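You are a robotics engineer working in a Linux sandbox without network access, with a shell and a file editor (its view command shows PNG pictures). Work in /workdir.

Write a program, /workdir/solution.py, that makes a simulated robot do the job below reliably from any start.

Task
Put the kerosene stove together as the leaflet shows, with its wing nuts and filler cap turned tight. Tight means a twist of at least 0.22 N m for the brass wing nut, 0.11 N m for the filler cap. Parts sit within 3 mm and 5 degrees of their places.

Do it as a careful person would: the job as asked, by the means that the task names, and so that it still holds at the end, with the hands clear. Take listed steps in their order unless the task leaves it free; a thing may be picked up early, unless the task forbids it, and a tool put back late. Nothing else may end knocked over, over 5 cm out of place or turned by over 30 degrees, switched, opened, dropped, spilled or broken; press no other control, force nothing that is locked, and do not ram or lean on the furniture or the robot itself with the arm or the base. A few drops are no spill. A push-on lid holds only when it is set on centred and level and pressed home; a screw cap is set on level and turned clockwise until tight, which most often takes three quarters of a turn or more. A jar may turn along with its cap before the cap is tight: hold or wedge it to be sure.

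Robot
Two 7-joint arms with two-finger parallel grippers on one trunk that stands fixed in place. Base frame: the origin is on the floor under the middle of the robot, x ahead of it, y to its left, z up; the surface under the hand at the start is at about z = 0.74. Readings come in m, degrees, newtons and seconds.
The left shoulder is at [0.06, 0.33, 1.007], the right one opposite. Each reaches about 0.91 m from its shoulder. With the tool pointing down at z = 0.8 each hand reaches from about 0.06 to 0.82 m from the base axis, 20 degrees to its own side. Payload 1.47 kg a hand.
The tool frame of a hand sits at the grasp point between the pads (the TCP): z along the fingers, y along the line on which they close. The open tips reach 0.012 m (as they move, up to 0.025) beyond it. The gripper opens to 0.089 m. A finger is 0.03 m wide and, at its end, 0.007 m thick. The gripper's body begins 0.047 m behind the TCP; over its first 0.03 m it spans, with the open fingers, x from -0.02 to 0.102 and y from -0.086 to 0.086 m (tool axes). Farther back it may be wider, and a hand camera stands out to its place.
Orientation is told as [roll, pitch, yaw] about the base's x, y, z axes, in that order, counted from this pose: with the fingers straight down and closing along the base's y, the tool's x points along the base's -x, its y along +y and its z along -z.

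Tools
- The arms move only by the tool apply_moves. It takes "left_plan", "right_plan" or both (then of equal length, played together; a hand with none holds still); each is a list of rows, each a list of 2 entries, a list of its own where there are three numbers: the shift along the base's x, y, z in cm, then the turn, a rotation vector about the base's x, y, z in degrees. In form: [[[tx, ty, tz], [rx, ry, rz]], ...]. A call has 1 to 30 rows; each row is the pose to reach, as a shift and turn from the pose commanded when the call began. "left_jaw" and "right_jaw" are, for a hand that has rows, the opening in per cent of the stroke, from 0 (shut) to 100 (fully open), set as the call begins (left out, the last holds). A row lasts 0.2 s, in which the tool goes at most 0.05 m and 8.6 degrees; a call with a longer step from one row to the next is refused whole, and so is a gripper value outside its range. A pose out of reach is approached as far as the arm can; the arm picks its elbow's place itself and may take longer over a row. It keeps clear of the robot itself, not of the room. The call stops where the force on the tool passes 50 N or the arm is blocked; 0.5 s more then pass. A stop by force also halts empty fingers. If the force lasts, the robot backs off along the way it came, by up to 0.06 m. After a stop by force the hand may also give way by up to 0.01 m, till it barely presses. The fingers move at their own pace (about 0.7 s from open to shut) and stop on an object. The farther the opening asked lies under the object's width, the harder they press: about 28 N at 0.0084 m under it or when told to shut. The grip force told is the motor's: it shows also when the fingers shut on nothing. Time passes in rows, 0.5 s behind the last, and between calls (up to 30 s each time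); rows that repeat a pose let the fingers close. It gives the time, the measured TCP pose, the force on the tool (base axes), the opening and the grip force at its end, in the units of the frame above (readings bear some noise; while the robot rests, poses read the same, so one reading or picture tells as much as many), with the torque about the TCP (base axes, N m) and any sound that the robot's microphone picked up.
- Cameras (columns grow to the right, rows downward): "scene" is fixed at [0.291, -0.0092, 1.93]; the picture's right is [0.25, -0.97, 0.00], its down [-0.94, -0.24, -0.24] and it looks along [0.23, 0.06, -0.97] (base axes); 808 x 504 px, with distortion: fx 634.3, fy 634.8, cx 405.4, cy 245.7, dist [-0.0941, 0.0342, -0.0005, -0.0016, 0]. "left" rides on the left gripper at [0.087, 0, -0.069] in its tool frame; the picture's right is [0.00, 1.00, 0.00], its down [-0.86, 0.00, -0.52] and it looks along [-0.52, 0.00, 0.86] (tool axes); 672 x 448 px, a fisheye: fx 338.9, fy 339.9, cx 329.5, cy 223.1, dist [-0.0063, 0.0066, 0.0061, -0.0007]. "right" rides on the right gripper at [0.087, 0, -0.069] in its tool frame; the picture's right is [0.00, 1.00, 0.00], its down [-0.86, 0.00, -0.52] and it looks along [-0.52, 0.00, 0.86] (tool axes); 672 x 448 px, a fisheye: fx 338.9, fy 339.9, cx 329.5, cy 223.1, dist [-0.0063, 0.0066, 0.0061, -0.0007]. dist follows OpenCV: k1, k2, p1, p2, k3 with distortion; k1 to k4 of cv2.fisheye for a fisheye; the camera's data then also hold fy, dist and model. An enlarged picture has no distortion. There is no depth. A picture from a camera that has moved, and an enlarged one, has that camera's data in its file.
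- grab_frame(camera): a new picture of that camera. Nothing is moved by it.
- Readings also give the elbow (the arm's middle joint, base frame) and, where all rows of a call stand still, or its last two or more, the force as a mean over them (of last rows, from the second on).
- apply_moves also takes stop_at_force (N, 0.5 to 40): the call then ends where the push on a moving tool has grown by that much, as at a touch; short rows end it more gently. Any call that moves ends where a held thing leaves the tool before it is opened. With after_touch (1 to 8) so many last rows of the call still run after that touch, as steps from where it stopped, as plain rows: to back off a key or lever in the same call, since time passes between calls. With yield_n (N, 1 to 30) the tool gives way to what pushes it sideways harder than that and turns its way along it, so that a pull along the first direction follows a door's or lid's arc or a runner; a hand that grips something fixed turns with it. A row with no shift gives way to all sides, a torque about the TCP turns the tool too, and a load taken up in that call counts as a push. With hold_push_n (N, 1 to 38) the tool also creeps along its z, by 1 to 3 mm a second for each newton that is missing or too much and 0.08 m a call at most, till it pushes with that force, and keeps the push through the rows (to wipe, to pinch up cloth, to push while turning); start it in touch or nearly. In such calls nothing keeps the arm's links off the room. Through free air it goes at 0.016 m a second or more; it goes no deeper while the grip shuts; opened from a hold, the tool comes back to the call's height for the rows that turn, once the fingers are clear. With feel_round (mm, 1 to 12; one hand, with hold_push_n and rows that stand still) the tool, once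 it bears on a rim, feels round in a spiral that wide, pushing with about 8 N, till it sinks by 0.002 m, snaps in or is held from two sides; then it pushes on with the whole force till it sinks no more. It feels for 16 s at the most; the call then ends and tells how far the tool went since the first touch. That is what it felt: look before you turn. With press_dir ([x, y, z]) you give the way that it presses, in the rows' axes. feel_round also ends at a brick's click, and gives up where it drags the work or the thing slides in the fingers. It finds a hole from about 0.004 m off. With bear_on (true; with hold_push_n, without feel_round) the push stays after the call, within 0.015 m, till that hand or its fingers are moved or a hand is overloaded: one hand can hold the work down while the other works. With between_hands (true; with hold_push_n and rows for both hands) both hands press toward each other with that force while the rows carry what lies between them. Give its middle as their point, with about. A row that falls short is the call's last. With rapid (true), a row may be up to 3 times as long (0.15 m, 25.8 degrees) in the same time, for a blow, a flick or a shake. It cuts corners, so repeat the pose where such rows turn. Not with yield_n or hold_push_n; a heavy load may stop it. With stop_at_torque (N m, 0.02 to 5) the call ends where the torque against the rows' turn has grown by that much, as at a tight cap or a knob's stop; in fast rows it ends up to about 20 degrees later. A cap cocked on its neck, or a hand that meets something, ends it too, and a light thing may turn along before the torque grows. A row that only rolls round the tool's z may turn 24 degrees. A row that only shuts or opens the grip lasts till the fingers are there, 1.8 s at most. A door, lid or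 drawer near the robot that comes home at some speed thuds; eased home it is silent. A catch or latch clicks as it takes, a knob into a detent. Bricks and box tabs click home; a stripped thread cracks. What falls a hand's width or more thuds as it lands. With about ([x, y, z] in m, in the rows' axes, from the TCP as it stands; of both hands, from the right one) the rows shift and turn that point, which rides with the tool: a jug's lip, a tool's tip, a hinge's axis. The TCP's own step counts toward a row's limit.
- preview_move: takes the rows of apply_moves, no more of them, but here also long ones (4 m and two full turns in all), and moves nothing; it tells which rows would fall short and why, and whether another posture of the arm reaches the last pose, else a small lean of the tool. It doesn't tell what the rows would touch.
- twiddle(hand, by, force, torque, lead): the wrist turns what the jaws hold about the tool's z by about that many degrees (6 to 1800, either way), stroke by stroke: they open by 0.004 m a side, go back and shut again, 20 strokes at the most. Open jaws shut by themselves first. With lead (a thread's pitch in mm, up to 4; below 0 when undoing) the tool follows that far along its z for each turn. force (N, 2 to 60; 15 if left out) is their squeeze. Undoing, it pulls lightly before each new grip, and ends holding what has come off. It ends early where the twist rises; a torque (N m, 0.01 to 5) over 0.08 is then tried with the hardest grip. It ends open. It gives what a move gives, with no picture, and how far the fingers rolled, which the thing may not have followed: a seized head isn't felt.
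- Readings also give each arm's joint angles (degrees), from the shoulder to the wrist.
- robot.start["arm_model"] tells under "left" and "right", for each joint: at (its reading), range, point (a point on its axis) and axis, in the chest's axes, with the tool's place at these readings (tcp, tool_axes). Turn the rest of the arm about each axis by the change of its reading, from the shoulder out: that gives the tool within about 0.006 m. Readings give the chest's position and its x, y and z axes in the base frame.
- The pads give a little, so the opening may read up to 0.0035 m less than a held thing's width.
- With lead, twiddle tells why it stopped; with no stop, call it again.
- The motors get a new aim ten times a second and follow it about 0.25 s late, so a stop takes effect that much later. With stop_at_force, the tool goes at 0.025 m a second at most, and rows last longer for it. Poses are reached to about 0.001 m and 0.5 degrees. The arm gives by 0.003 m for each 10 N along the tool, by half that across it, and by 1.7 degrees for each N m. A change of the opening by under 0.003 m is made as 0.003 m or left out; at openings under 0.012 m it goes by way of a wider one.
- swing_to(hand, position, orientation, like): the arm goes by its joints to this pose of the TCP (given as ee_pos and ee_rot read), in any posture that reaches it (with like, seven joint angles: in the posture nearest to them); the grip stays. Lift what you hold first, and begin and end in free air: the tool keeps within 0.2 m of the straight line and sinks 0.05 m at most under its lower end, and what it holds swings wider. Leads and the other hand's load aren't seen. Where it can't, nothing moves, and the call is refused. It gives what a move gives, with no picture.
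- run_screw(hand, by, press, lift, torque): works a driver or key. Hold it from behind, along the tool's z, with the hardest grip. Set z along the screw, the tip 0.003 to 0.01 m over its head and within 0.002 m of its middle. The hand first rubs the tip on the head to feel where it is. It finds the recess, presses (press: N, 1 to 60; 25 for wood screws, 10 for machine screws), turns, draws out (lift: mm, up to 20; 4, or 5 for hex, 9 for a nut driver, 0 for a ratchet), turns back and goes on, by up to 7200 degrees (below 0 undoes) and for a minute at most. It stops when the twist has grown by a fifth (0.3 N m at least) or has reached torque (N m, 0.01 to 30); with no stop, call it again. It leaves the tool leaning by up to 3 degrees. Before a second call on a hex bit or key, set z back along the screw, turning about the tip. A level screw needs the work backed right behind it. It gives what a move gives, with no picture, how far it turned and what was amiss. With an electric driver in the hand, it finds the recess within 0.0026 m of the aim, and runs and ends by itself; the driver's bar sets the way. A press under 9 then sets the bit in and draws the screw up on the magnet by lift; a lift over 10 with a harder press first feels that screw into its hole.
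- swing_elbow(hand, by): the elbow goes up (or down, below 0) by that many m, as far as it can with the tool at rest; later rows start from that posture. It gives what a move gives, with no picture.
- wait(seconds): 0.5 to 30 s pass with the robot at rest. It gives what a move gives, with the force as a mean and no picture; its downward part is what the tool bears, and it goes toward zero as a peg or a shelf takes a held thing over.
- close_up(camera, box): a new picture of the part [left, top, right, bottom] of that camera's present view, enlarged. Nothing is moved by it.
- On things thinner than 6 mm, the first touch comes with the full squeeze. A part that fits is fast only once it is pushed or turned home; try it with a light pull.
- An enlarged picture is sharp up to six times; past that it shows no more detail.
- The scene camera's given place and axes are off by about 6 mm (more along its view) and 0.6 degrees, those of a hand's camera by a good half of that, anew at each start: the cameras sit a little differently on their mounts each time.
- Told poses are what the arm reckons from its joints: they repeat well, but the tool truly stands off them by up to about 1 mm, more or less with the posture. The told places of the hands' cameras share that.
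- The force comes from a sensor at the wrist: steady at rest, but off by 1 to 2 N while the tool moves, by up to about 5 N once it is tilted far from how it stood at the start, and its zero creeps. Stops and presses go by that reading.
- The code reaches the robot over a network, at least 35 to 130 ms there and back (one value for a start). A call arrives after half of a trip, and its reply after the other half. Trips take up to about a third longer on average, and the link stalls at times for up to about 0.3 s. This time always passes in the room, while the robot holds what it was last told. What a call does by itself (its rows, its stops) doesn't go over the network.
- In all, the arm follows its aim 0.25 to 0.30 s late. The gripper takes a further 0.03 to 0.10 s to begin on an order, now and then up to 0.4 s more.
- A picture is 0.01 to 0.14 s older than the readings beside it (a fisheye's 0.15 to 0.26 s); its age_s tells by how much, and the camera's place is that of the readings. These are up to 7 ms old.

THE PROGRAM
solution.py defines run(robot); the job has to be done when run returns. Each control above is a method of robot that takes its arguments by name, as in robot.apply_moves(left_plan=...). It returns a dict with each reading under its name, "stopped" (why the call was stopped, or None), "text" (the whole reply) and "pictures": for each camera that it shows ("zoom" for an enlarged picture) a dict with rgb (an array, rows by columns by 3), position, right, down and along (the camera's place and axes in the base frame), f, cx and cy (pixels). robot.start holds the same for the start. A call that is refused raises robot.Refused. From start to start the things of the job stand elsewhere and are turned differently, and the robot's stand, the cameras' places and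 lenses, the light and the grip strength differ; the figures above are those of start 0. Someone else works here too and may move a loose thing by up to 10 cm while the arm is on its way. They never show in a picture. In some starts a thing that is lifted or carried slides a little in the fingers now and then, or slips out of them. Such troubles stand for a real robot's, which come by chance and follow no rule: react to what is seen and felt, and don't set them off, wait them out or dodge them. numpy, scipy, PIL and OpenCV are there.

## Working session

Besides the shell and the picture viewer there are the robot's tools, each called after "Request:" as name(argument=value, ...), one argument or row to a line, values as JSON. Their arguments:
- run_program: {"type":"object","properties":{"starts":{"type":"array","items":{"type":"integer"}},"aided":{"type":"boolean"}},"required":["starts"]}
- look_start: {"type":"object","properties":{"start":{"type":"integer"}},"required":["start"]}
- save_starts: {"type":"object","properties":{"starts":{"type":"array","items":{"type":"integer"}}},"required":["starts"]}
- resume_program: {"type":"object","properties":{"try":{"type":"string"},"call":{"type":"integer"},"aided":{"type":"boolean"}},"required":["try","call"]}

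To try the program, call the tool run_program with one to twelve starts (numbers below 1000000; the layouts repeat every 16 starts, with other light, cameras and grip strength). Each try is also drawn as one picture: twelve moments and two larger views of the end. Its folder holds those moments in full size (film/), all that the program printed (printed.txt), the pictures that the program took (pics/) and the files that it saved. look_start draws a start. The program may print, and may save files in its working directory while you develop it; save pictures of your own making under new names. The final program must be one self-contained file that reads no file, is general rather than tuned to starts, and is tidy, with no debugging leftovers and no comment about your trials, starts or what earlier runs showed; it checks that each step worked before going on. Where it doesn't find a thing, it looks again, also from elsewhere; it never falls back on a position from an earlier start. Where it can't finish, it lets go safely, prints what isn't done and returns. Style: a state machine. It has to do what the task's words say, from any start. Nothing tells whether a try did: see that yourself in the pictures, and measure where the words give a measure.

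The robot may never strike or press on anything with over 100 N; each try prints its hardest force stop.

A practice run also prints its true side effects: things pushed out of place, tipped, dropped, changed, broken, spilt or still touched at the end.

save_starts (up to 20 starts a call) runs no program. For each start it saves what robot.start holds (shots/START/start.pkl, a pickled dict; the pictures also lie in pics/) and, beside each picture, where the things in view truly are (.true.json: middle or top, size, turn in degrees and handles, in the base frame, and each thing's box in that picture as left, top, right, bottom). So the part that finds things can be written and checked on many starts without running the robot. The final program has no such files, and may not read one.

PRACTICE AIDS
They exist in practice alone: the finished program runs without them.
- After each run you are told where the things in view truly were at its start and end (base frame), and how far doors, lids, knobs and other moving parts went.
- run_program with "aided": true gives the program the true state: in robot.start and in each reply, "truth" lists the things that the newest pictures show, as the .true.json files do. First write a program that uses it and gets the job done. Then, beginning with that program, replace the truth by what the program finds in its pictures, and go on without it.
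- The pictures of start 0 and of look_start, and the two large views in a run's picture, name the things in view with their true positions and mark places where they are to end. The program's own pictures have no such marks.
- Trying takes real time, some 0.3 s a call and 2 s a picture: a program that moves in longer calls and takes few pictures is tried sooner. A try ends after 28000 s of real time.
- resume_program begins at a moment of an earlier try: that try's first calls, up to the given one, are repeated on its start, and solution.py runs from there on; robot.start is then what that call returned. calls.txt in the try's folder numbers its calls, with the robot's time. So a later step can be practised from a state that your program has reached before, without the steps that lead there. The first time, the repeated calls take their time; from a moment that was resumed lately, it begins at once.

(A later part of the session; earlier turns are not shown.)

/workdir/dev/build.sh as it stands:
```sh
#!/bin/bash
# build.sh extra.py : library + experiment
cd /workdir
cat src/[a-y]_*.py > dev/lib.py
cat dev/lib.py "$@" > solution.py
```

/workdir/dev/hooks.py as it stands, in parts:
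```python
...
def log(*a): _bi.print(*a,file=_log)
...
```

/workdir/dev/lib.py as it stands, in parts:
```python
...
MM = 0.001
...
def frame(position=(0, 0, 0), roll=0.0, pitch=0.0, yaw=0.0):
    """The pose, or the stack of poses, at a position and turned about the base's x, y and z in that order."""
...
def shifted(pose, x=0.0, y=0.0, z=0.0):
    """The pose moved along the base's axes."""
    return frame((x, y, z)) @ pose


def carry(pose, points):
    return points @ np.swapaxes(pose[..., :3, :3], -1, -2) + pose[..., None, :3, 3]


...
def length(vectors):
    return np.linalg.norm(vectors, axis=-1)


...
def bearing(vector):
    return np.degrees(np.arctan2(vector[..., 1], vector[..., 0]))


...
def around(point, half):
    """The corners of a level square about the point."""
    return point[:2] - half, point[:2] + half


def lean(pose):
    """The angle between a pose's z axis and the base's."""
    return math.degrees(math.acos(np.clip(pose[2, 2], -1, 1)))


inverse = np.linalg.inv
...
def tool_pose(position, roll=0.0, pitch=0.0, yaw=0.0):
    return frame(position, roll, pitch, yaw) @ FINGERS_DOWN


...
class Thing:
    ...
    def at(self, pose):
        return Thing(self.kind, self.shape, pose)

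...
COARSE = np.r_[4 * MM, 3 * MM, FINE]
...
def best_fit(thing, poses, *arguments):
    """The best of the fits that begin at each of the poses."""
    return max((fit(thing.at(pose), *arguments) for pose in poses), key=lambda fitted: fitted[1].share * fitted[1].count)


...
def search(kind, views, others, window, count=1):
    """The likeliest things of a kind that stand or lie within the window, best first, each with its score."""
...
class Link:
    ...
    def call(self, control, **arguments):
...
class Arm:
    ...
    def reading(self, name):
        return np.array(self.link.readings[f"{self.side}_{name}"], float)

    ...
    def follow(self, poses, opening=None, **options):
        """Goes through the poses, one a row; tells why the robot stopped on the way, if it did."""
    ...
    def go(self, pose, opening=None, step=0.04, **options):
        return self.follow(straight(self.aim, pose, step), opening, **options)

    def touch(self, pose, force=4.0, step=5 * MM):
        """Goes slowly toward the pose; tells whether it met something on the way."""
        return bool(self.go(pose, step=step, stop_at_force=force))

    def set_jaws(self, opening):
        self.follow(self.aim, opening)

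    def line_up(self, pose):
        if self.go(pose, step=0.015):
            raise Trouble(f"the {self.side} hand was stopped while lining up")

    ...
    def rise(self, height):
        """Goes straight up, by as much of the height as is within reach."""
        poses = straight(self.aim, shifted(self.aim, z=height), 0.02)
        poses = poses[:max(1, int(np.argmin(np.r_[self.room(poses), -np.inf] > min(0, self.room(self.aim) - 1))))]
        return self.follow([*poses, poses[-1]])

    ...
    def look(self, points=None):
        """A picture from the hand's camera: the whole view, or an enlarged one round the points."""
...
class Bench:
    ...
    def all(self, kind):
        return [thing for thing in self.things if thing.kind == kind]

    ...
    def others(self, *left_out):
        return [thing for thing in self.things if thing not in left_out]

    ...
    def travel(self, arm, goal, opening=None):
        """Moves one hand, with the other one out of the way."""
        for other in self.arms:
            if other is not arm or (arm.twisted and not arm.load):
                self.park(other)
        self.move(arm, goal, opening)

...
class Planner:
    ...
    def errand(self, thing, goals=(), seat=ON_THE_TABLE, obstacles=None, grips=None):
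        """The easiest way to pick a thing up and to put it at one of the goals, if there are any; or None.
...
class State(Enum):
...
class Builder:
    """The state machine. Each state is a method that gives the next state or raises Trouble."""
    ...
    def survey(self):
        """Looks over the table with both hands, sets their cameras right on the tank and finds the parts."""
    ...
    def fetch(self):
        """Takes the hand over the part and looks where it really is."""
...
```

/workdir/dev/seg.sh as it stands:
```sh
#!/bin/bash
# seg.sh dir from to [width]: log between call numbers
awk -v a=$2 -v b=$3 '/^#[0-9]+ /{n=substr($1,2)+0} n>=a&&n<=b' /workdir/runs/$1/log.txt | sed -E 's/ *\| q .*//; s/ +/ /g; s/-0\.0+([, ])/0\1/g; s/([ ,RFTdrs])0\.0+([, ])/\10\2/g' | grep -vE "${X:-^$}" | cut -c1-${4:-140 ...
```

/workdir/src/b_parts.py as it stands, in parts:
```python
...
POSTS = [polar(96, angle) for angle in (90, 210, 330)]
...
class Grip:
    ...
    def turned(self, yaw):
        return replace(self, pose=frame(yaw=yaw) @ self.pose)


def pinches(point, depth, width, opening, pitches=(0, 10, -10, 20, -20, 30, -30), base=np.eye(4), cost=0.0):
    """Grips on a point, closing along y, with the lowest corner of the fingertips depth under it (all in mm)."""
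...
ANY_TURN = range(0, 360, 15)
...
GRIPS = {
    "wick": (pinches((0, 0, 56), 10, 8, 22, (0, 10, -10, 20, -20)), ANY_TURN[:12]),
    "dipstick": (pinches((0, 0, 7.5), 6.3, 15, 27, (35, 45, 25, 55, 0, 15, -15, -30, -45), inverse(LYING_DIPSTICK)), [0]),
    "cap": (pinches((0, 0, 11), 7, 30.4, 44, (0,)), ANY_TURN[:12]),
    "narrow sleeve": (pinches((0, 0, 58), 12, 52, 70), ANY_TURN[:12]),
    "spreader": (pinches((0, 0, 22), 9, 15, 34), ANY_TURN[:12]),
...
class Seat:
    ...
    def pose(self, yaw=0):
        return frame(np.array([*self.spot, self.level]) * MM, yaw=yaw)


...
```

Request:
run_program(
  starts=[33,35],
)

```text
start 33: the program ran to its end; ended at 416 s after 159 calls; force stops 0; side effects: none; picture: runs/032_start33/film.png
truly, at the start (base frame, m): stove tank middle [0.411, 0.009, 0.845], turned -88.0 degrees; stove wick middle [0.299, 0.357, 0.778], turned -89.0 degrees; stove wick middle [0.299, 0.325, 0.778], turned -89.0 degrees; stove wick middle [0.299, 0.293, 0.778], turned -89.0 degrees; stove wick middle [0.3, 0.261, 0.778], turned -89.0 degrees; stove wick middle [0.3, 0.229, 0.778], turned -89.0 degrees; stove wick middle [0.3, 0.197, 0.778], turned -89.0 degrees; fuel dipstick middle [0.233, 0.414, 0.746], turned -82.0 degrees; narrow flame sleeve middle [0.406, -0.406, 0.774], turned 67.0 degrees; flame spreader middle [0.501, -0.43, 0.754], turned 51.0 degrees; wide flame sleeve middle [0.284, -0.437, 0.779], turned -92.0 degrees; stove chimney middle [0.301, -0.273, 0.782], turned -112.0 degrees; stove top plate middle [0.553, 0.31, 0.746], turned -166.0 degrees; pan ring middle [0.518, -0.229, 0.76], turned -84.0 degrees; brass wing nut middle [0.301, 0.428, 0.749], turned -2.0 degrees; brass wing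 nut middle [0.243, 0.109, 0.749], turned -87.0 degrees
truly, at the end (base frame, m): stove tank middle [0.411, 0.009, 0.845], turned -88.0 degrees; stove wick middle [0.299, 0.357, 0.778], turned -89.0 degrees; stove wick middle [0.299, 0.325, 0.778], turned -89.0 degrees; stove wick middle [0.299, 0.293, 0.778], turned -89.0 degrees; stove wick middle [0.3, 0.261, 0.778], turned -89.0 degrees; stove wick middle [0.3, 0.229, 0.778], turned -89.0 degrees; stove wick middle [0.3, 0.197, 0.778], turned -89.0 degrees; fuel dipstick middle [0.233, 0.414, 0.746], turned -82.0 degrees; narrow flame sleeve middle [0.406, -0.406, 0.774], turned 67.0 degrees; flame spreader middle [0.501, -0.43, 0.754], turned 51.0 degrees; wide flame sleeve middle [0.284, -0.437, 0.779], turned -92.0 degrees; stove chimney middle [0.301, -0.273, 0.782], turned -112.0 degrees; stove top plate middle [0.55, 0.309, 0.746], turned -166.0 degrees; pan ring middle [0.518, -0.229, 0.76], turned -84.0 degrees; brass wing nut middle [0.301, 0.428, 0.749], turned -2.0 degrees; brass wing nut middle [0.243, 0.109, 0.749], turned -87.0 degrees
#52 Setback: the plate didn't come up with the hand.
#56 The stove is put together.
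#75 The stove is put together.
#89 Setback: the plate isn't to be seen in the fingers.
#129 The stove is put together.
#148 The stove is put together.
#156 Setback: the plate didn't come up with the hand.
#159 The stove is put together.

start 35: the program ran to its end; ended at 199 s after 111 calls; force stops 0; side effects: none; picture: runs/032_start35/film.png
truly, at the start (base frame, m): stove tank middle [0.725, 0.15, 0.845], turned -90.0 degrees; stove wick middle [0.571, 0.518, 0.778], turned -80.0 degrees; stove wick middle [0.577, 0.487, 0.778], turned -80.0 degrees; stove wick middle [0.583, 0.455, 0.778], turned -80.0 degrees; stove wick middle [0.588, 0.424, 0.778], turned -80.0 degrees; stove wick middle [0.594, 0.392, 0.778], turned -80.0 degrees; stove wick middle [0.6, 0.361, 0.778], turned -80.0 degrees; fuel dipstick middle [0.707, 0.34, 0.746], turned -172.0 degrees; narrow flame sleeve middle [0.627, -0.342, 0.774], turned 107.0 degrees; flame spreader middle [0.779, -0.343, 0.754], turned 126.0 degrees; wide flame sleeve middle [0.614, -0.222, 0.779], turned 15.0 degrees; stove chimney middle [0.607, -0.067, 0.782], turned -82.0 degrees; stove top plate middle [0.787, 0.519, 0.746], turned -178.0 degrees; pan ring middle [0.814, -0.117, 0.76], turned -94.0 degrees; brass wing nut middle [0.84, 0.329, 0.749], turned -114.0 degrees; brass wing nut middle [0.558, 0.276, 0.749], turned -145.0 degrees
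truly, at the end (base frame, m): stove tank middle [0.725, 0.15, 0.845], turned -90.0 degrees; stove wick middle [0.571, 0.518, 0.778], turned -80.0 degrees; stove wick middle [0.577, 0.487, 0.778], turned -80.0 degrees; stove wick middle [0.583, 0.455, 0.778], turned -80.0 degrees; stove wick middle [0.588, 0.424, 0.778], turned -80.0 degrees; stove wick middle [0.594, 0.392, 0.778], turned -80.0 degrees; stove wick middle [0.6, 0.361, 0.778], turned -80.0 degrees; fuel dipstick middle [0.707, 0.34, 0.746], turned -172.0 degrees; narrow flame sleeve middle [0.627, -0.342, 0.774], turned 107.0 degrees; flame spreader middle [0.779, -0.343, 0.754], turned 126.0 degrees; wide flame sleeve middle [0.614, -0.222, 0.779], turned 15.0 degrees; stove chimney middle [0.61, -0.064, 0.782], turned -83.0 degrees; stove top plate middle [0.787, 0.519, 0.746], turned -178.0 degrees; pan ring middle [0.814, -0.117, 0.76], turned -94.0 degrees; brass wing nut middle [0.84, 0.329, 0.749], turned -114.0 degrees; brass wing nut middle [0.558, 0.276, 0.749], turned -145.0 degrees
#57 Setback: the fingers didn't close on the cap.
#61 The cap stands elsewhere now.
#66 Setback: the hand met something on its way down to the cap.
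#73 Setback: the hand met something on its way down to the cap.
#80 Setback: the hand met something on its way down to the cap.
#87 Setback: the hand met something on its way down to the cap.
#94 Setback: the hand met something on its way down to the cap.
#101 Setback: the hand met something on its way down to the cap.
#108 Setback: the hand met something on its way down to the cap.
#111 Not done: wick, wick.
```

```bash
cd /workdir; for d in runs/032*; do cp -al $d/pics $d/kept; done; dev/seg.sh 032_start35 0 75 150 | grep -vE "^#[0-9]+ t[0-9]+ [lr]([0-9]{2}|swing_to) (jaw=100 )?P" | head -70; X='^==|review' dev/seg.sh 032_start33 46 100 130
```

```text
== survey wick real 0
#1 t2 r6 P461.9,-23.5,1119.7 R0,0.0,0 F0.5,0.1,-0.1 T-0.02,0.07,0 w88.8/0
#2 t3 l2 P355.8,296.1,1120.2 R0.1,0,0.0 F0,-0.2,-0.3 T0.02,0,0.00 w88.8/0
#5 t12 l6 jaw=100 P454.7,473.3,1100.6 R0,20.2,-160.0 F-0.2,-0.1,0 T-0.01,-0.04,0 w88.8/0
#7 t14 l7 jaw=100 P659.2,490.4,1100.4 R-0.1,35.0,-164.9 F-0.5,0,-0.2 T0.02,-0.09,0 w88.8/0
#11 t19 l8 jaw=100 P370.7,18.9,1099.9 R0.2,20.0,135.2 F-0.2,-0.1,-0.5 T0,-0.05,0.02 w88.8/0
#13 t22 l8 jaw=100 P454.0,260.8,1100.2 R0,15.1,169.8 F-0.1,-0.1,-0.1 T0.01,-0.04,0 w88.8/0
#15 t24 l8 P347.3,446.1,1159.7 R-0.1,-0.1,-157.9 F0.1,-0.1,0 T0.01,0.02,0 w88.8/0
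#16 t26 r6 jaw=100 P454.5,-473.4,1099.5 R-0.1,19.8,159.9 F1.2,0.9,-0.2 T-0.12,0.15,-0.06 w88.8/0
#18 t28 r7 jaw=100 P659.3,-490.1,1099.4 R0,34.8,165.1 F2.0,0.9,0.2 T-0.09,0.26,-0.12 w88.8/0
#22 t34 r8 jaw=100 P370.4,-18.6,1099.7 R0.1,19.9,-135.0 F0.7,0.1,0.9 T-0.03,0.11,0.02 w88.8/0
#24 t36 r8 jaw=100 P453.2,-261.1,1100.1 R0.2,15.1,-170.1 F1.0,0.3,0.2 T-0.04,0.15,-0.01 w88.8/0
 search survey tank [(0.56, '[725.6,150.6,740.1 | 0,0,-89.9]')]
#32 t52 r9 P653.8,58.1,1031.4 R-25.1,-0.1,99.8 F1.2,0.5,0.2 T-0.06,0.18,-0.02 w88.8/0
 mount [725.2,150.1,739.8 | 0,0,-90.0] [-0.1,4.5,-4.9 | 0.1,0.1,0.6] M(0.83,5200)
 mount [724.9,151.0,739.8 | 0,0,-90.0] [-0.8,0.5,4.4 | 0,-0.1,0.1] M(0.81,6957)
 search discover plate [(0.7, '[787.2,520.1,739.9 | 0,0.0,62.1]')]
 search discover pan ring [(0.57, '[814.9,-106.2,740.0 | 0,0,50.2]')]
 search discover chimney [(0.62, '[608.3,-65.5,740.0 | 0,0,0.0]')]
 search discover wide sleeve [(0.58, '[614.8,-221.6,740.0 | 0,0.0,0.0]')]
 search discover narrow sleeve [(0.63, '[627.7,-341.2,740.0 | 0,0,-0.0]')]
 search discover spreader [(0.85, '[781.0,-342.5,740.0 | 0,0.0,-0.0]')]
 search discover rack [(0.73, '[586.9,430.9,739.9 | 0,0,100.4]')]
 search discover cap [(0.72, '[561.3,79.0,740.0 | 0,0,-0.0]')]
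 search discover dipstick [(0.75, '[709.1,316.1,741.3 | 1.2,81.3,97.5]')]
 search discover nut [(0.6, '[840.5,330.6,740.0 | 0,0,67.2]'), (0.49, '[557.8,277.1,740.0 | 0,0.0,36.6]'), (0.47, '[569.9,126.9,740.0 | 0,0,12.9]')]
== seek wick real 67
#44 t92 l8 jaw=100 P582.5,408.5,958.3 R0.2,14.8,80.1 F0,0.1,0.1 T-0.01,-0.01,0 w88.8/0
 fit_on_table take_stock rack M(0.72,607) d-0.8,-0.9,-0.1 r0,0.0,0 s-0.3
 wicks ['570,519', '576,487', '581,456', '587,424', '593,393', '599,361']
== plan wick real 85
 errand cap right RELAY [740.0,-240.0,740.0 | 0,0.0,0.0] 1.5 0,-0,-105 -> 0,-0,-105 cpu 1
== fetch wick real 86
#52 t115 r23 jaw=49.4 P560.9,79.0,863.2 R0,-0.1,-104.9 F-0.5,0.1,0.1 T0,-0.09,0 w43.7/0
 fit review chimney M(0.78,86) d-0.8,-1.5,0 r0,0,0 s-0.2
 fit review cap M(0.85,82) d0.1,-0.4,0 r0,0,0 s-0.8
 fit review nut M(0.79,123) d-0.7,-0.6,0 r0,0,3.8 s-1.0
 find_near fetch cap M(0.92,88) d0.5,-1.1,0 r0,0,0 s0.9
== pick wick real 96
#55 t116 r1 P561.2,77.7,863.8 R0.1,-0.1,-105.0 F-0.3,0.2,-0.2 T-0.02,-0.04,0 w43.7/0
#56 t120 r19 force=4 P561.1,77.9,768.5 R0,-0.1,-105.0 F0,-0.1,-0.1 T0.01,0,0.00 w43.7/0
#57 t122 r1 jaw=0 P561.3,77.8,768.6 R0,-0.1,-105.0 F-0.1,-0.1,-0.2 T0.01,-0.01,0.01 w0.0/21
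>> Setback: the fingers didn't close on the cap.
== recover wick real 100
#58 t122 r1 jaw=11.2 P561.3,77.8,768.6 R0,-0.1,-105.0 F0,0.0,-0.2 T0.01,0.01,0.01 w9.9/0
#59 t124 r4 P561.8,77.6,829.0 R0.1,-0.1,-105.0 F-0.1,0.1,-0.8 T0,-0.01,0 w9.9/0
== plan wick real 102
 errand cap right RELAY [740.0,-240.0,740.0 | 0,0.0,0.0] 2.5 0,-0,-105 -> 0,-0,-105 cpu 1
== fetch wick real 102
#60 t126 r2 jaw=49.4 P562.0,78.3,863.9 R0.1,0,-105.0 F-0.2,-0.3,0.2 T0.05,-0.02,0.01 w43.9/0
 fit review chimney M(0.78,88) d-1.2,-1.4,0 r0,0,0 s-0.4
 fit review cap M(0.00,0) d0,0.0,0 r0,0.0,0 s0.0
 search review cap [(0.77, '[563.2,10.5,740.0 | 0,0.0,-0.0]')]
>> The cap stands elsewhere now.
 fit review nut M(0.83,129) d-1.0,-0.9,0 r0,0.0,4.1 s-0.7
== plan wick real 104
 errand cap right RELAY [740.0,-240.0,740.0 | 0,0.0,0.0] 4.9 0,-0,150 -> 0,-0,150 cpu 0
== fetch wick real 104
#62 t130 r18 jaw=49.4 P563.1,10.3,863.5 R-0.1,-0.2,149.9 F-0.6,-0.3,-0.4 T0.06,-0.08,0 w43.9/0
 fit review chimney M(0.92,108) d-1.0,-1.1,0 r0,0,0 s-0.3
 fit review cap M(0.95,52) d0.4,-0.1,0 r0,0,0.0 s-0.1
 fit review nut M(0.72,108) d-0.4,-1.5,0 r0,0,2.9 s-1.6
 find_near fetch cap M(0.94,51) d0,-0.8,0 r0,0,0.0 s-0.1
== pick wick real 109
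#65 t131 r1 P562.9,9.1,863.0 R-0.1,-0.2,149.9 F-0.3,-0.2,-0.4 T0.04,-0.04,0.01 w43.9/0
#66 t136 r19 force=4 P563.6,9.2,777.5 R0,-0.1,149.9 F-0.8,-0.1,1.2 T-0.04,-0.08,-0.01 w43.9/0 the force on the tool chan
>> Setback: the hand met something on its way down to the cap.
== recover wick real 112
#67 t137 r1 jaw=60.6 P563.5,9.1,777.5 R0,-0.1,149.9 F-0.5,0.1,0.2 T-0.01,-0.06,0 w54.1/0
#68 t138 r4 P563.1,9.4,837.0 R-0.1,-0.1,149.9 F0.2,0,-0.2 T0.02,0.03,0.01 w54.1/0
#48 t105 l1 P638.5,285.3,856.6 R-1.4,-0.1,73.8 F-0.1,0.5,0 T-0.06,0.01,0.01 w64.7/0
#49 t110 l20 force=4 P638.6,285.8,761.0 R-1.3,-0.1,73.7 F-0.1,0.5,1.1 T-0.05,0.04,0.01 w65.3/1 the force on the tool chan
#50 t112 l1 jaw=0 P639.1,284.8,762.4 R-1.1,0.2,73.7 F-1.2,1.1,5.7 T0.11,0.68,-0.03 w57.7/28
#51 t113 l5 P636.7,285.5,765.2 R-6.1,-0.1,73.6 F0.8,0.8,4.5 T0.12,0.74,-0.05 w58.3/28
#52 t115 l7 P636.7,285.2,836.0 R-7.6,-0.2,73.7 F-0.3,-0.1,0.3 T0,-0.03,0.01 w0.0/22 the held thing left the to
>> Setback: the plate didn't come up with the hand.
#53 t116 l1 jaw=11.2 P636.7,285.5,836.5 R-7.6,-0.1,73.7 F-0.5,0.3,0 T-0.04,-0.05,0 w9.9/0
#54 t117 l4 P636.3,285.6,896.5 R-7.6,-0.1,73.7 F0.1,0.3,0 T-0.03,0.03,0.02 w9.9/0
#55 t123 l24 P347.0,445.8,1159.9 R-0.2,-0.1,-157.8 F-0.1,0.3,0 T-0.04,0,0.01 w9.9/0
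#56 t127 lswing_to P347.6,446.4,1160.1 R0.1,0,-158.1 F-0.3,0.2,-0.1 T-0.02,-0.03,0.01 w9.9/0
>> The stove is put together.
#57 t131 l17 jaw=73 P640.8,292.4,856.3 R1.5,0.1,-101.5 F0.1,0.2,0.1 T-0.03,0.04,0.01 w64.7/0
 find_near fetch plate M(0.86,413) d-1.5,0.2,0.1 r0,0,-0.2 s0.6
#60 t132 l1 P639.2,292.7,856.9 R1.6,0.1,-101.5 F-0.1,0.4,0.2 T-0.06,0,0.01 w64.7/0
#61 t137 l20 force=4 P639.1,292.6,761.0 R1.5,0.1,-101.5 F-0.3,0.3,1.1 T-0.03,0.04,0.01 w64.7/0 the force on the tool chan
#62 t138 l1 jaw=0 P639.0,292.4,762.2 R1.1,0.1,-101.3 F0.5,0,3.2 T0.08,0.49,0.10 w59.2/28
#63 t140 l5 P636.6,292.8,765.3 R6.8,0,-101.4 F1.0,0.1,3.0 T0.09,0.57,-0.03 w59.7/27
#64 t142 l7 P636.9,293.0,858.1 R7.9,-0.2,-101.4 F-0.4,0.4,-2.6 T-0.11,-0.28,0 w59.7/28
#65 t145 l10 P637.1,292.9,858.9 R7.5,0,-101.4 F-0.2,0.3,-2.5 T-0.09,-0.24,0 w59.7/28
#66 t160 lwait seconds=15 P636.9,292.9,858.6 R7.5,0,-101.4 F-0.1,0.3,-2.4 T-0.09,-0.23,0 w59.7/27
#67 t163 l10 P636.9,293.1,858.8 R7.5,0,-101.4 F-0.4,0.4,-2.6 T-0.11,-0.29,0.01 w59.7/27
#68 t179 lwait seconds=15 P636.9,293.1,858.9 R7.5,0,-101.4 F-0.2,0.2,-2.6 T-0.09,-0.26,0.02 w59.7/28
#69 t180 l2 P639.0,292.9,854.9 R5.4,0.1,-101.4 F-0.4,0.5,-2.3 T-0.12,-0.27,0.01 w59.7/28
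 fit look_at_load plate M(0.65,192) d1.2,-0.9,0.3 r0.3,0.5,0.5 s-0.3
 best_fit look_at_load plate M(0.77,226) d1.3,-1.4,2.1 r1.3,-0.1,0.3 s-0.1
#71 t182 l6 P639.5,291.5,769.4 R6.5,0.1,-100.9 F-0.4,0.2,-2.2 T-0.09,-0.26,0.02 w59.7/28
#72 t184 l5 force=4 P640.1,291.6,764.9 R6.4,0,-100.9 F0,0.1,-2.5 T-0.06,-0.21,0.02 w59.7/28 the force on the tool chan
#73 t185 l1 jaw=74.2 P639.6,291.8,765.2 R6.5,0,-100.9 F-0.1,0.5,0.2 T-0.07,0,0.02 w66.1/0
#74 t186 l4 P639.1,291.6,825.0 R6.5,0,-100.8 F-0.2,0.4,0.2 T-0.05,-0.02,0 w66.1/0
#75 t190 l18 P346.5,446.2,1160.0 R0.1,-0.1,-158.0 F0.1,0.3,-0.1 T-0.04,0.03,0.02 w66.1/0
>> The stove is put together.
#76 t194 l18 jaw=73 P635.4,277.2,856.4 R1.6,-0.3,-111.6 F0.3,0.2,0.1 T-0.04,0.05,0.02 w66.1/0
 find_near fetch plate M(0.88,421) d0,-0.8,0.1 r0,0,0.2 s0.6
#79 t196 l1 P635.5,277.4,856.9 R1.6,-0.3,-111.0 F0.1,0.3,0.1 T-0.05,0.03,0.02 w66.1/0
#80 t200 l20 force=4 P636.5,277.4,761.2 R1.5,-0.1,-111.0 F-0.7,0.7,1.6 T-0.02,0.09,0.03 w64.1/1 the force on the tool chan
#81 t202 l1 jaw=0 P636.4,277.6,762.3 R1.3,-0.3,-111.2 F-0.3,0.7,3.8 T0.16,0.59,-0.15 w59.2/27
#82 t204 l5 P633.9,278.1,765.3 R6.6,-0.2,-111.2 F0.6,0.3,3.9 T0.21,0.58,0 w59.7/28
#83 t206 l7 P633.7,278.0,858.4 R8.0,-0.1,-111.2 F-0.2,0.4,-2.5 T-0.14,-0.23,0 w59.7/28
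#84 t209 l10 P633.7,278.3,858.1 R7.8,-0.2,-111.1 F-0.1,0.5,-2.3 T-0.15,-0.23,0.01 w59.7/28
#85 t225 lwait seconds=15 P633.8,278.2,858.2 R7.8,-0.2,-111.1 F0.2,0.5,-2.3 T-0.15,-0.19,0.01 w59.7/27
#86 t227 l10 P633.7,279.0,933.3 R7.6,-0.1,-111.1 F0.1,-0.1,0.3 T0.01,0.02,0.03 w0.0/20 the held thing left the to
#87 t242 lwait seconds=15 P633.7,278.9,933.2 R7.5,-0.1,-111.2 F-0.1,-0.1,0.3 T0.01,0.01,0.03 w0.0/20
#88 t244 l3 P635.4,277.8,856.3 R5.1,-0.4,-111.5 F-0.2,0.5,0.2 T-0.06,-0.01,0.02 w0.0/20
 fit look_at_load plate M(0.14,41) d-0.6,-0.1,-0.1 r0.1,1.3,-0.3 s-0.0
 best_fit look_at_load plate M(0.22,75) d2.9,-0.1,0.7 r0,17.1,0 s-0.0
>> Setback: the plate isn't to be seen in the fingers.
#90 t246 l1 jaw=11.2 P635.2,277.7,855.9 R5.1,-0.4,-111.5 F-0.2,0.3,0.2 T-0.04,-0.01,0.03 w9.9/0
#91 t248 l5 P634.8,277.6,916.0 R5.1,-0.4,-111.5 F-0.2,0.3,0.3 T-0.04,-0.01,0.03 w9.9/0
#92 t253 l24 jaw=100 P549.9,287.7,959.4 R-0.3,15.0,80.0 F-0.2,0.6,0.3 T-0.08,-0.01,0.02 w88.7/0
#94 t259 l25 jaw=100 P575.1,427.6,1014.5 R-0.1,-0.1,-99.8 F0.2,0.3,0 T-0.04,0.04,0.03 w88.7/0
#96 t262 l12 jaw=100 P674.8,309.4,1014.1 R0,-0.3,-180.0 F-0.3,0,0.0 T0,-0.04,0.03 w88.7/0
 search discover plate [(0.65, '[550.3,310.1,739.9 | 0,0.0,73.7]')]
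 search discover nut []
#98 t265 l14 jaw=100 P354.9,536.1,1101.1 R0,5.1,-144.9 F0.2,0.1,-0.1 T-0.02,0.03,0.03 w88.7/0
#100 t268 l8 jaw=100 P580.1,629.5,1101.6 R-0.1,24.8,-149.9 F-0.2,0.5,0.3 T-0.05,0,0.01 w88.7/0
```

```bash
cd /workdir; cat > dev/e22.py <<'E'

def run(robot):
    b=Builder(robot); b.survey(); b.seats=[]; B=b.bench
    radial=lambda roll:pinches((0, 0, 1), 1, 58, 65, (0,), frame((0, -90 * MM, 0.7 * MM), roll=roll))
    rim=pinches((0,118.6,7),4.5,3.8,18,(0,))
    for name,grips,d in (('rim',rim,0),('rim',rim,5),('rad0',radial(0),0),('rad0',radial(0),5),('rad+',radial(1),0)):
        p=B.all('plate')[0]; GRIPS['plate']=(grips,ANY_TURN)
        e=b.errand=b.planner.errand(p,p.pose[None]); e.grip=e.grip.turned(d); arm=e.arm; log('=====',name,d)
        try:
            while b.fetch() is not State.PICK: pass
            goal=p.pose@e.grip.pose
            arm.line_up(shifted(goal,z=0.095)); arm.touch(shifted(goal,z=-0.005)); arm.set_jaws(0); held=inverse(arm.pose)@p.pose; base=arm.aim; w=arm.opening
            ok=lambda:abs(arm.opening-w)<0.003
            arm.follow([shifted(base,z=z*MM) for z in (2,4,7,10,14,18,22,26,30,35,40,40,40)])
            def see():
                t=p.at(arm.pose@held); pads=arm.pose@frame((0,0,0.02)); v=arm.look()
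                r=best_fit(t,[pads@frame(roll=a)@inverse(pads)@t.pose for a in (0,-3,3,-6,6,-10,10)],[v],[],(2*MM,2*MM,2*MM,4,2,2),pads,COARSE)
                log('  lean',round(lean(r[0]),1),r[1])
            see()
            for h in (10,20,35,48):
                if ok(): arm.follow([shifted(base,z=(40+z*h)*MM) for z in (1,1,0,0,1,0,1,0,0,0)])
            if ok(): see()
            if ok(): arm.touch(shifted(base,z=0.001),8)
            arm.set_jaws(e.grip.opening); arm.rise(0.08)
        except Trouble as t: log('>>',t)
        v=arm.look(); f=search('plate',[v],B.others(p),around(p.position,0.08))
        if f: p.pose=f[0][1].pose
    t=B.tank; arm=b.arms[0]; posts=carry(t.pose,np.c_[POSTS,[190]*3]*MM); q=posts[np.argmin(length(posts-arm.shoulder))]; yaw=bearing(q-arm.shoulder)+180
    B.travel(arm,tool_pose(q+(0,0,0.08),yaw=yaw),0.03)
    for z in (3,):
        arm.go(tool_pose(q+(0,0,0.025-z*MM),yaw=yaw),step=0.01); arm.set_jaws(0); base=arm.aim
        for k in range(1,9):
            arm.follow([shifted(base,z=-2*k*MM)]*2)
            if arm.reading('ft_force')[2]>40: break
        b.link.call('wait',seconds=3)
    arm.set_jaws(0.03); arm.rise(0.08)
E
dev/build.sh dev/hooks.py dev/e22.py; grep -h "look_at_load" runs/031_start33/log.txt | cut -c1-90
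```

```text
  fit look_at_load wick M(0.86,84) d-0.9,0.7,0.2 r-0.5,-0.7,-0.0 s-1.1
  fit look_at_load wick M(0.79,69) d-0.3,0.3,0.1 r0.4,-0.7,0.1 s-0.4
  best_fit look_at_load wick M(0.79,77) d-2.0,0.4,2.8 r-0.1,0.2,-0.0 s-0.8
  fit look_at_load wick M(0.82,74) d-1.8,0.4,-0.0 r-0.0,-1.0,0.0 s-0.5
  fit look_at_load wick M(0.70,69) d-1.2,0.2,0.1 r-0.1,-0.8,0.0 s-1.1
  best_fit look_at_load wick M(0.76,74) d-2.5,0.3,2.3 r0.0,0.1,-0.0 s-1.2
  fit look_at_load wick M(0.79,77) d-0.8,-0.3,0.1 r0.5,-0.8,0.0 s-0.6
  best_fit look_at_load wick M(0.80,78) d-1.7,-0.3,1.8 r0.3,0.0,0.0 s-1.0
  fit look_at_load wick M(0.85,70) d-1.6,0.4,-0.1 r0.7,-1.1,0.0 s-0.6
  fit look_at_load dipstick M(0.89,58) d0.6,0.5,1.7 r0.0,-1.9,0.3 s-0.0
  fit look_at_load dipstick M(0.93,71) d-0.7,0.5,-0.4 r0.0,-0.2,0.0 s0.0
  fit look_at_load cap M(0.97,77) d0.5,0.6,0.3 r0.3,-0.1,-0.0 s-0.1
  fit look_at_load narrow sleeve M(0.92,146) d-0.4,0.6,-0.3 r-0.1,-0.1,-0.0 s0.2
  fit look_at_load spreader M(0.75,53) d0.3,0.4,-0.0 r-0.7,0.0,-0.0 s0.7
  best_fit look_at_load spreader M(0.80,56) d1.2,0.4,-1.2 r-0.8,-0.4,0.3 s-0.3
  fit look_at_load wide sleeve M(0.84,161) d-0.7,-0.3,-0.3 r0.1,-0.1,-0.0 s0.1
  fit look_at_load chimney M(0.92,205) d-0.9,0.7,0.5 r-0.6,-0.0,-0.0 s-0.1
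  fit look_at_load plate M(0.78,248) d-0.1,0.4,-0.5 r-0.1,-0.1,0.3 s0.0
  best_fit look_at_load plate M(0.78,248) d0.0,0.4,-0.6 r-0.1,-0.1,0.3 s0.1
  fit look_at_load nut M(0.94,161) d0.5,0.4,0.2 r0.1,-0.1,0.1 s0.1
  fit look_at_load nut M(0.92,165) d0.2,0.2,0.1 r-0.4,0.2,0.0 s-0.3
```

Request:
run_program(
  starts=[33,36],
)

```text
start 33: the program ran to its end; ended at 237 s after 126 calls; force stops 0; side effects: none; picture: runs/033_start33/film.png
truly, at the start (base frame, m): stove tank middle [0.411, 0.009, 0.845], turned -88.0 degrees; stove wick middle [0.299, 0.357, 0.778], turned -89.0 degrees; stove wick middle [0.299, 0.325, 0.778], turned -89.0 degrees; stove wick middle [0.299, 0.293, 0.778], turned -89.0 degrees; stove wick middle [0.3, 0.261, 0.778], turned -89.0 degrees; stove wick middle [0.3, 0.229, 0.778], turned -89.0 degrees; stove wick middle [0.3, 0.197, 0.778], turned -89.0 degrees; fuel dipstick middle [0.233, 0.414, 0.746], turned -82.0 degrees; narrow flame sleeve middle [0.406, -0.406, 0.774], turned 67.0 degrees; flame spreader middle [0.501, -0.43, 0.754], turned 51.0 degrees; wide flame sleeve middle [0.284, -0.437, 0.779], turned -92.0 degrees; stove chimney middle [0.301, -0.273, 0.782], turned -112.0 degrees; stove top plate middle [0.553, 0.31, 0.746], turned -166.0 degrees; pan ring middle [0.518, -0.229, 0.76], turned -84.0 degrees; brass wing nut middle [0.301, 0.428, 0.749], turned -2.0 degrees; brass wing nut middle [0.243, 0.109, 0.749], turned -87.0 degrees
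truly, at the end (base frame, m): stove tank middle [0.41, 0.009, 0.845], turned -88.0 degrees; stove wick middle [0.299, 0.357, 0.778], turned -89.0 degrees; stove wick middle [0.299, 0.325, 0.778], turned -89.0 degrees; stove wick middle [0.299, 0.293, 0.778], turned -89.0 degrees; stove wick middle [0.3, 0.261, 0.778], turned -89.0 degrees; stove wick middle [0.3, 0.229, 0.778], turned -89.0 degrees; stove wick middle [0.3, 0.197, 0.778], turned -89.0 degrees; fuel dipstick middle [0.233, 0.414, 0.746], turned -82.0 degrees; narrow flame sleeve middle [0.406, -0.406, 0.774], turned 67.0 degrees; flame spreader middle [0.501, -0.43, 0.754], turned 51.0 degrees; wide flame sleeve middle [0.284, -0.437, 0.779], turned -92.0 degrees; stove chimney middle [0.301, -0.273, 0.782], turned -112.0 degrees; stove top plate middle [0.48, 0.297, 0.746], turned -168.0 degrees; pan ring middle [0.518, -0.229, 0.76], turned -84.0 degrees; brass wing nut middle [0.301, 0.428, 0.749], turned -2.0 degrees; brass wing nut middle [0.243, 0.109, 0.749], turned -87.0 degrees

start 36: the program ran to its end; ended at 249 s after 136 calls; force stops 0; side effects: none; picture: runs/033_start36/film.png
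truly, at the start (base frame, m): stove tank middle [0.498, 0.05, 0.845], turned -94.0 degrees; stove wick middle [0.342, 0.406, 0.778], turned -88.0 degrees; stove wick middle [0.342, 0.374, 0.778], turned -88.0 degrees; stove wick middle [0.343, 0.342, 0.778], turned -88.0 degrees; stove wick middle [0.344, 0.31, 0.778], turned -88.0 degrees; stove wick middle [0.345, 0.278, 0.778], turned -88.0 degrees; stove wick middle [0.346, 0.246, 0.778], turned -88.0 degrees; fuel dipstick middle [0.312, 0.467, 0.746], turned 71.0 degrees; narrow flame sleeve middle [0.463, -0.431, 0.774], turned 41.0 degrees; flame spreader middle [0.551, -0.403, 0.754], turned 112.0 degrees; wide flame sleeve middle [0.342, -0.399, 0.779], turned 42.0 degrees; stove chimney middle [0.335, -0.161, 0.782], turned -95.0 degrees; stove top plate middle [0.583, 0.352, 0.746], turned -77.0 degrees; pan ring middle [0.552, -0.216, 0.76], turned -95.0 degrees; brass wing nut middle [0.409, 0.457, 0.749], turned -62.0 degrees; brass wing nut middle [0.33, 0.099, 0.749], turned 156.0 degrees
truly, at the end (base frame, m): stove tank middle [0.498, 0.05, 0.845], turned -94.0 degrees; stove wick middle [0.342, 0.406, 0.778], turned -88.0 degrees; stove wick middle [0.342, 0.374, 0.778], turned -88.0 degrees; stove wick middle [0.343, 0.342, 0.778], turned -88.0 degrees; stove wick middle [0.344, 0.31, 0.778], turned -88.0 degrees; stove wick middle [0.345, 0.278, 0.778], turned -88.0 degrees; stove wick middle [0.346, 0.246, 0.778], turned -88.0 degrees; fuel dipstick middle [0.312, 0.467, 0.746], turned 71.0 degrees; narrow flame sleeve middle [0.463, -0.431, 0.774], turned 41.0 degrees; flame spreader middle [0.551, -0.403, 0.754], turned 112.0 degrees; wide flame sleeve middle [0.342, -0.399, 0.779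], turned 42.0 degrees; stove chimney middle [0.335, -0.161, 0.782], turned -95.0 degrees; stove top plate middle [0.565, 0.356, 0.746], turned -72.0 degrees; pan ring middle [0.552, -0.216, 0.76], turned -95.0 degrees; brass wing nut middle [0.409, 0.457, 0.749], turned -62.0 degrees; brass wing nut middle [0.33, 0.099, 0.749], turned 156.0 degrees
```

```bash
cd /workdir; for s in 33 36; do X='^== |review|find_near|best_fit|search|jaw=(20|73|33)|[lr]1 P' dev/seg.sh 033_start$s 43 200 125 | sed -E 's/ t[0-9]+//; s/P[-0-9.]+,[-0-9.]+,/z/' | cut -c1-105; done
```

```text
#48 l20 force=4 z768.5 R0,0.1,-61.1 F-0.3,0.3,0.7 T-0.04,-0.02,0.01 w18.0/0 the force on the tool chan
#49 l1 jaw=0 z768.6 R-0.3,0.1,-61.2 F0.1,1.1,0.3 T-0.10,0.13,-0.09 w4.9/26
#50 l13 z807.9 R-0.1,0,-61.1 F0.1,0.9,-0.7 T-0.14,0.04,-0.01 w3.5/26
 lean 9.5 M(0.70,241)
#52 l10 z808.4 R-0.2,0,-61.0 F-0.4,0.2,-1.1 T-0.14,0.06,0.03 w3.5/26
#53 l10 z808.6 R-0.2,0.1,-61.0 F0.1,0.5,-0.7 T-0.07,0.09,0.02 w3.2/26
#54 l10 z808.6 R-0.1,0,-61.0 F0.7,0.5,-0.6 T-0.09,0.07,0.03 w3.2/26
#55 l10 z808.4 R-0.1,0,-61.0 F-0.2,-0.2,-1.0 T-0.04,0.06,0.05 w3.2/25
 lean 9.3 M(0.71,246)
#57 l8 force=8 z770.3 R-0.1,0.1,-61.0 F-0.9,0.4,1.9 T-0.08,0.10,0.03 w3.5/27
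#59 l5 z849.6 R-0.1,0.1,-61.0 F-0.2,0.2,-0.3 T-0.03,-0.01,0.01 w18.0/0
===== rim 5
#65 l20 force=4 z765.3 R-0.1,0,-52.3 F0.2,0.3,0.8 T0,0.00,0.02 w18.0/0 the force on the tool chan
#66 l1 jaw=0 z765.2 R-0.1,0,-52.3 F-0.2,0.1,0 T-0.02,-0.01,0.01 w0.0/23
#67 l13 z805.8 R-0.1,0,-52.3 F0,0.2,-0.2 T-0.03,0.02,0.01 w0.0/23
 lean 5.6 M(0.10,29)
#69 l10 z805.7 R-0.1,0,-52.3 F-0.3,0.1,-0.1 T-0.02,-0.03,0.01 w0.0/22
#70 l10 z804.8 R-0.1,0,-52.3 F0.3,0.5,-0.2 T-0.07,0.06,0.01 w0.0/22
#71 l10 z805.1 R-0.1,0,-52.3 F0,0.1,0.2 T-0.01,0.01,0.01 w0.0/22
#72 l10 z805.3 R0,0.0,-52.3 F-0.1,0.6,-0.2 T-0.08,-0.01,0.02 w0.0/22
 lean 5.9 M(0.09,26)
#74 l8 force=8 z766.2 R-0.1,0,-52.3 F-0.1,0.6,-0.1 T-0.09,-0.01,0.02 w0.0/23
#76 l5 z846.9 R0,0.0,-52.3 F-0.4,0.3,-0.1 T-0.03,-0.05,0.01 w18.0/0
===== rad0 0
#78 l23 z1159.9 R0.2,0.1,-158.3 F0,0.2,0 T-0.03,0.01,0 w18.0/0
#83 r20 force=4 z760.1 R-0.2,0,-38.2 F0.4,-0.6,1.3 T0.03,0.10,-0.02 w64.7/0 the force on the tool chan
#84 r1 jaw=0 z761.4 R0.1,-0.1,-38.0 F0.5,-0.9,3.5 T-0.04,0.14,0.10 w59.2/27
#85 r13 z773.6 R-0.2,0.1,-38.3 F0.5,-1.1,0.4 T0.05,0.10,-0.06 w2.9/25 the held thing left the to
 lean 3.7 M(0.24,50)
#88 r5 z853.5 R-0.2,0.1,-38.4 F0.5,-0.1,0.2 T0.02,0.09,-0.01 w64.4/0
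===== rad0 5
#90 r30 z1159.7 R0.2,0,157.9 F1.0,0.1,0 T-0.01,0.14,-0.01 w64.4/0
#95 l20 force=4 z760.2 R0.1,-0.1,85.0 F-0.3,0.4,1.0 T-0.04,0,0.03 w64.7/0 the force on the tool chan
#96 l1 jaw=0 z761.6 R0.3,0.1,85.1 F-2.3,-0.1,6.1 T0.10,0.11,0.14 w58.9/28
#97 l13 z800.3 R0.5,0.1,84.7 F-0.1,0.2,0.6 T-0.03,-0.01,0.02 w11.9/3 the held thing left the to
 lean 9.3 M(0.27,86)
#100 l5 z879.9 R0.4,0.1,84.7 F-0.1,0.1,0.1 T-0.01,0,0.04 w65.3/0
===== rad+ 0
#106 l20 force=4 z760.3 R0.6,0,92.2 F-0.3,0.4,0.7 T-0.07,0.01,0.02 w65.3/0 the force on the tool chan
#107 l1 jaw=0 z762.0 R0.9,0,92.2 F-0.3,1.6,5.7 T-0.05,0.24,-0.04 w58.3/28
#108 l13 z787.5 R0.9,0.1,92.0 F-0.3,0.1,0 T-0.02,-0.03,0.02 w0.0/22 the held thing left the to
 lean 2.1 M(0.37,121)
#111 l5 z867.7 R0.9,0.1,92.0 F0.1,0.3,-0.1 T-0.03,0.02,0.02 w65.3/0
#114 l6 z951.8 R0,0.1,141.5 F0,0.3,-0.2 T-0.05,0.01,0.04 w29.9/0
#115 l1 jaw=0 z951.7 R-0.1,0.1,141.3 F0.1,0.9,0.1 T-0.02,0,-0.01 w13.6/28
#116 l2 z951.7 R-0.1,0.1,141.3 F-1.7,1.8,4.4 T0.03,0.02,-0.04 w13.6/28
#117 l2 z951.7 R-0.1,0.1,141.3 F-3.8,3.1,8.8 T-0.01,0.07,-0.05 w13.6/28
#118 l2 z951.7 R-0.1,0.2,141.3 F-5.4,4.2,12.9 T0.04,0.14,-0.04 w13.6/28
#119 l2 z950.7 R-0.2,0.2,141.2 F-5.4,3.9,14.0 T0.07,0.12,-0.07 w13.6/28
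#120 l2 z949.4 R-0.1,0.4,141.2 F-4.0,3.1,14.7 T-0.01,0.11,-0.06 w13.6/28
#121 l2 z949.2 R-0.2,0.3,141.3 F-6.1,4.2,17.7 T0.04,0.13,-0.06 w13.6/28
#122 l2 z937.6 R0.1,0.4,141.5 F-0.9,-0.4,15.7 T-0.06,0.06,-0.08 w13.6/28
#123 l2 z934.8 R0.1,0.3,141.5 F-1.6,0.1,15.4 T-0.04,0.11,-0.07 w13.6/28
#124 lwait seconds=3 z934.6 R0.1,0.3,141.5 F-1.5,0,15.4 T-0.04,0.10,-0.06 w13.6/28
#126 l6 z1006.1 R0,-0.2,141.5 F0.1,0.2,0 T-0.04,0.03,0.03 w29.6/0
#48 l20 force=4 z768.1 R0,-0.1,-137.1 F0.1,-0.3,0.6 T0.05,0.03,0 w17.6/0 the force on the tool chan
#49 l1 jaw=0 z768.2 R-0.3,-0.1,-137.0 F-0.2,0.5,0.8 T0.13,0.17,0 w3.2/26
#50 l13 z807.6 R0.1,-0.1,-137.1 F0,-0.3,-0.9 T0.14,0.06,0 w1.9/24
 lean 9.6 M(0.68,245)
#52 l10 z808.1 R0.1,-0.2,-137.1 F0.7,-0.7,-0.5 T0.09,0.14,0 w1.9/25
#53 l10 z807.9 R0.1,-0.2,-137.1 F0.3,-0.5,-0.9 T0.09,0.09,-0.02 w1.9/24
#54 l10 z808.5 R0.1,-0.2,-137.1 F0.4,-0.4,-0.8 T0.05,0.08,0 w1.9/25
#55 l10 z808.1 R0.2,-0.2,-137.1 F0.9,-0.2,-0.9 T0.01,0.11,-0.03 w1.9/24
 lean 9.3 M(0.71,253)
#57 l8 force=8 z770.3 R0.1,-0.3,-137.1 F-0.5,-0.1,2.0 T0.03,0.16,0 w2.9/25
#59 l5 z848.9 R0.1,-0.3,-137.1 F0,-0.2,-0.1 T0.05,0,-0.01 w17.9/0
===== rim 5
#65 l20 force=4 z768.3 R0.1,0.1,-132.2 F0.6,-0.2,0.7 T0.03,0.06,0 w17.9/0 the force on the tool chan
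#66 l1 jaw=0 z768.6 R-0.2,0.2,-132.3 F0.5,1.0,1.0 T0.14,0.16,-0.05 w4.5/26
#67 l13 z807.7 R0.1,0,-131.9 F0.1,0,-1.1 T0.09,0.09,-0.05 w3.2/26
 lean 9.9 M(0.38,141)
#69 l10 z808.3 R0,0.0,-131.9 F-0.1,0,-0.7 T0.07,0.11,0 w3.2/26
#70 l10 z808.1 R0,0.0,-131.9 F0.6,-0.2,-0.8 T0.02,0.12,0.01 w3.2/25
#71 l10 z807.8 R0,0.0,-131.9 F0.7,-0.5,-0.8 T0.07,0.12,-0.01 w2.9/25
#72 l10 z807.7 R0.1,0,-131.9 F-0.1,-0.3,-1.1 T0.10,0.07,-0.01 w2.6/24
 lean 8.7 M(0.37,140)
#74 l8 force=8 z770.5 R0,-0.1,-131.9 F-1.3,0.2,2.8 T0.06,0.17,-0.02 w3.2/25
#76 l5 z849.1 R0,0.0,-131.9 F0.2,-0.1,-0.3 T0.03,0.01,0 w17.9/0
===== rad0 0
#82 l20 force=4 z760.1 R-0.1,-0.1,62.5 F0.4,-0.2,0.7 T0.01,0.01,0 w64.6/0 the force on the tool chan
#83 l1 jaw=0 z761.6 R0.2,-0.1,62.4 F0.1,0,1.4 T-0.10,-0.26,-0.02 w58.9/28
#84 l13 z800.6 R-0.1,-0.2,62.3 F0.2,-0.1,-0.4 T0.18,0.21,-0.03 w55.7/24
 lean 12.1 M(0.69,234)
#87 l5 z879.9 R0,-0.2,62.3 F-0.1,0.1,-0.1 T0,-0.01,0.01 w64.6/0
===== rad0 5
#93 l20 force=4 z759.8 R0,-0.1,68.2 F0.3,-0.3,0.9 T0.02,-0.01,0.02 w65.3/0 the force on the tool chan
#94 l1 jaw=0 z761.6 R0,-0.1,68.1 F0,0.1,3.2 T-0.13,-0.11,-0.01 w57.3/27
#95 l13 z799.5 R-0.1,0.1,68.1 F0,-0.3,-2.7 T-0.05,-0.23,-0.01 w57.3/28
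 lean 0.5 M(0.76,213)
#97 l10 z799.5 R-0.1,0.1,68.1 F0.3,-0.1,-2.7 T-0.08,-0.18,0 w57.3/27
#98 l10 z799.6 R-0.1,0.1,68.1 F0.4,0,-2.8 T-0.09,-0.16,0 w57.3/27
#99 l10 z799.4 R-0.1,0.1,68.1 F0.2,-0.3,-2.6 T-0.03,-0.18,-0.01 w57.3/28
#100 l10 z799.8 R-0.2,0.1,68.1 F0.1,-0.2,-2.8 T-0.06,-0.21,0.01 w57.3/27
 lean 0.1 M(0.74,210)
#102 l8 force=8 z761.5 R0.1,0.1,68.0 F0.1,0.3,-0.5 T-0.07,-0.20,0 w57.3/28
#104 l5 z840.7 R0,0.1,68.1 F0.2,-0.2,-0.2 T0.02,0.03,0 w64.6/0
===== rad+ 0
#110 l20 force=4 z760.3 R0.9,0.1,47.8 F-0.2,0,1.8 T0.01,0.04,0 w64.6/0 the force on the tool chan
#111 l1 jaw=0 z767.5 R0.6,0,47.9 F2.4,-3.6,9.9 T0.12,0.18,-0.02 w3.5/25
#112 l13 z800.0 R1.1,0.1,48.1 F0.5,-0.3,-0.6 T0.16,0.14,0 w2.6/25
 lean 5.8 M(0.30,98)
#114 l10 z807.4 R0.7,0.2,48.0 F0.8,-0.7,-0.7 T0.08,0.13,0 w1.9/25
#115 l10 z806.9 R0.7,0.2,48.1 F0.8,-0.4,-0.3 T0.05,0.14,0.01 w1.9/24
#116 l10 z808.1 R0.7,0.2,48.1 F0.7,-0.5,-0.9 T0.03,0.11,0.02 w1.9/25
#117 l10 z808.1 R0.6,0.2,48.0 F0.9,-0.5,-0.5 T0.06,0.12,-0.01 w1.9/25
 lean 11.8 M(0.20,78)
#119 l8 force=8 z769.8 R0.8,0.2,48.1 F-0.2,0,2.5 T0.07,0.20,-0.01 w2.9/25
#121 l5 z848.4 R0.5,0,48.1 F0.3,-0.3,-0.3 T0.05,0.04,0.01 w64.3/0
#124 l6 z952.1 R-0.3,0,153.7 F0.3,0,0.1 T0.01,0.04,0 w29.4/0
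#125 l1 jaw=0 z952.1 R-0.3,0,153.8 F0.4,1.4,0.1 T-0.02,0.09,-0.01 w14.1/28
#126 l2 z952.1 R-0.3,0,153.8 F-1.5,1.8,4.3 T-0.03,0.10,0.09 w14.1/28
#127 l2 z952.1 R-0.3,0,153.8 F-3.7,2.5,9.0 T0.03,0.16,0.07 w14.1/28
#128 l2 z952.0 R-0.4,0,153.8 F-5.5,3.2,13.2 T0.09,0.20,0.05 w14.1/28
#129 l2 z950.5 R-0.4,0.1,153.8 F-4.6,2.9,13.6 T0.06,0.16,0.06 w14.1/28
#130 l2 z949.2 R-0.4,0.2,153.7 F-4.5,2.1,15.3 T0.06,0.19,0.04 w14.1/29
#131 l2 z948.6 R-0.4,0.1,153.8 F-5.7,2.6,16.9 T0.05,0.22,0.06 w14.1/29
#132 l2 z938.1 R0,0.5,153.9 F-1.0,0.5,16.8 T0.02,0.13,0.06 w14.1/28
#133 l2 z936.5 R0,0.4,153.8 F-2.1,0.8,17.6 T0.03,0.12,0.05 w14.1/28
#134 lwait seconds=3 z936.5 R-0.1,0.4,153.8 F-2.0,0.7,17.7 T0.05,0.14,0.05 w14.1/28
#136 l5 z1007.1 R0.2,0,153.8 F0.2,-0.1,-0.3 T0.02,0.04,-0.02 w29.4/0
```

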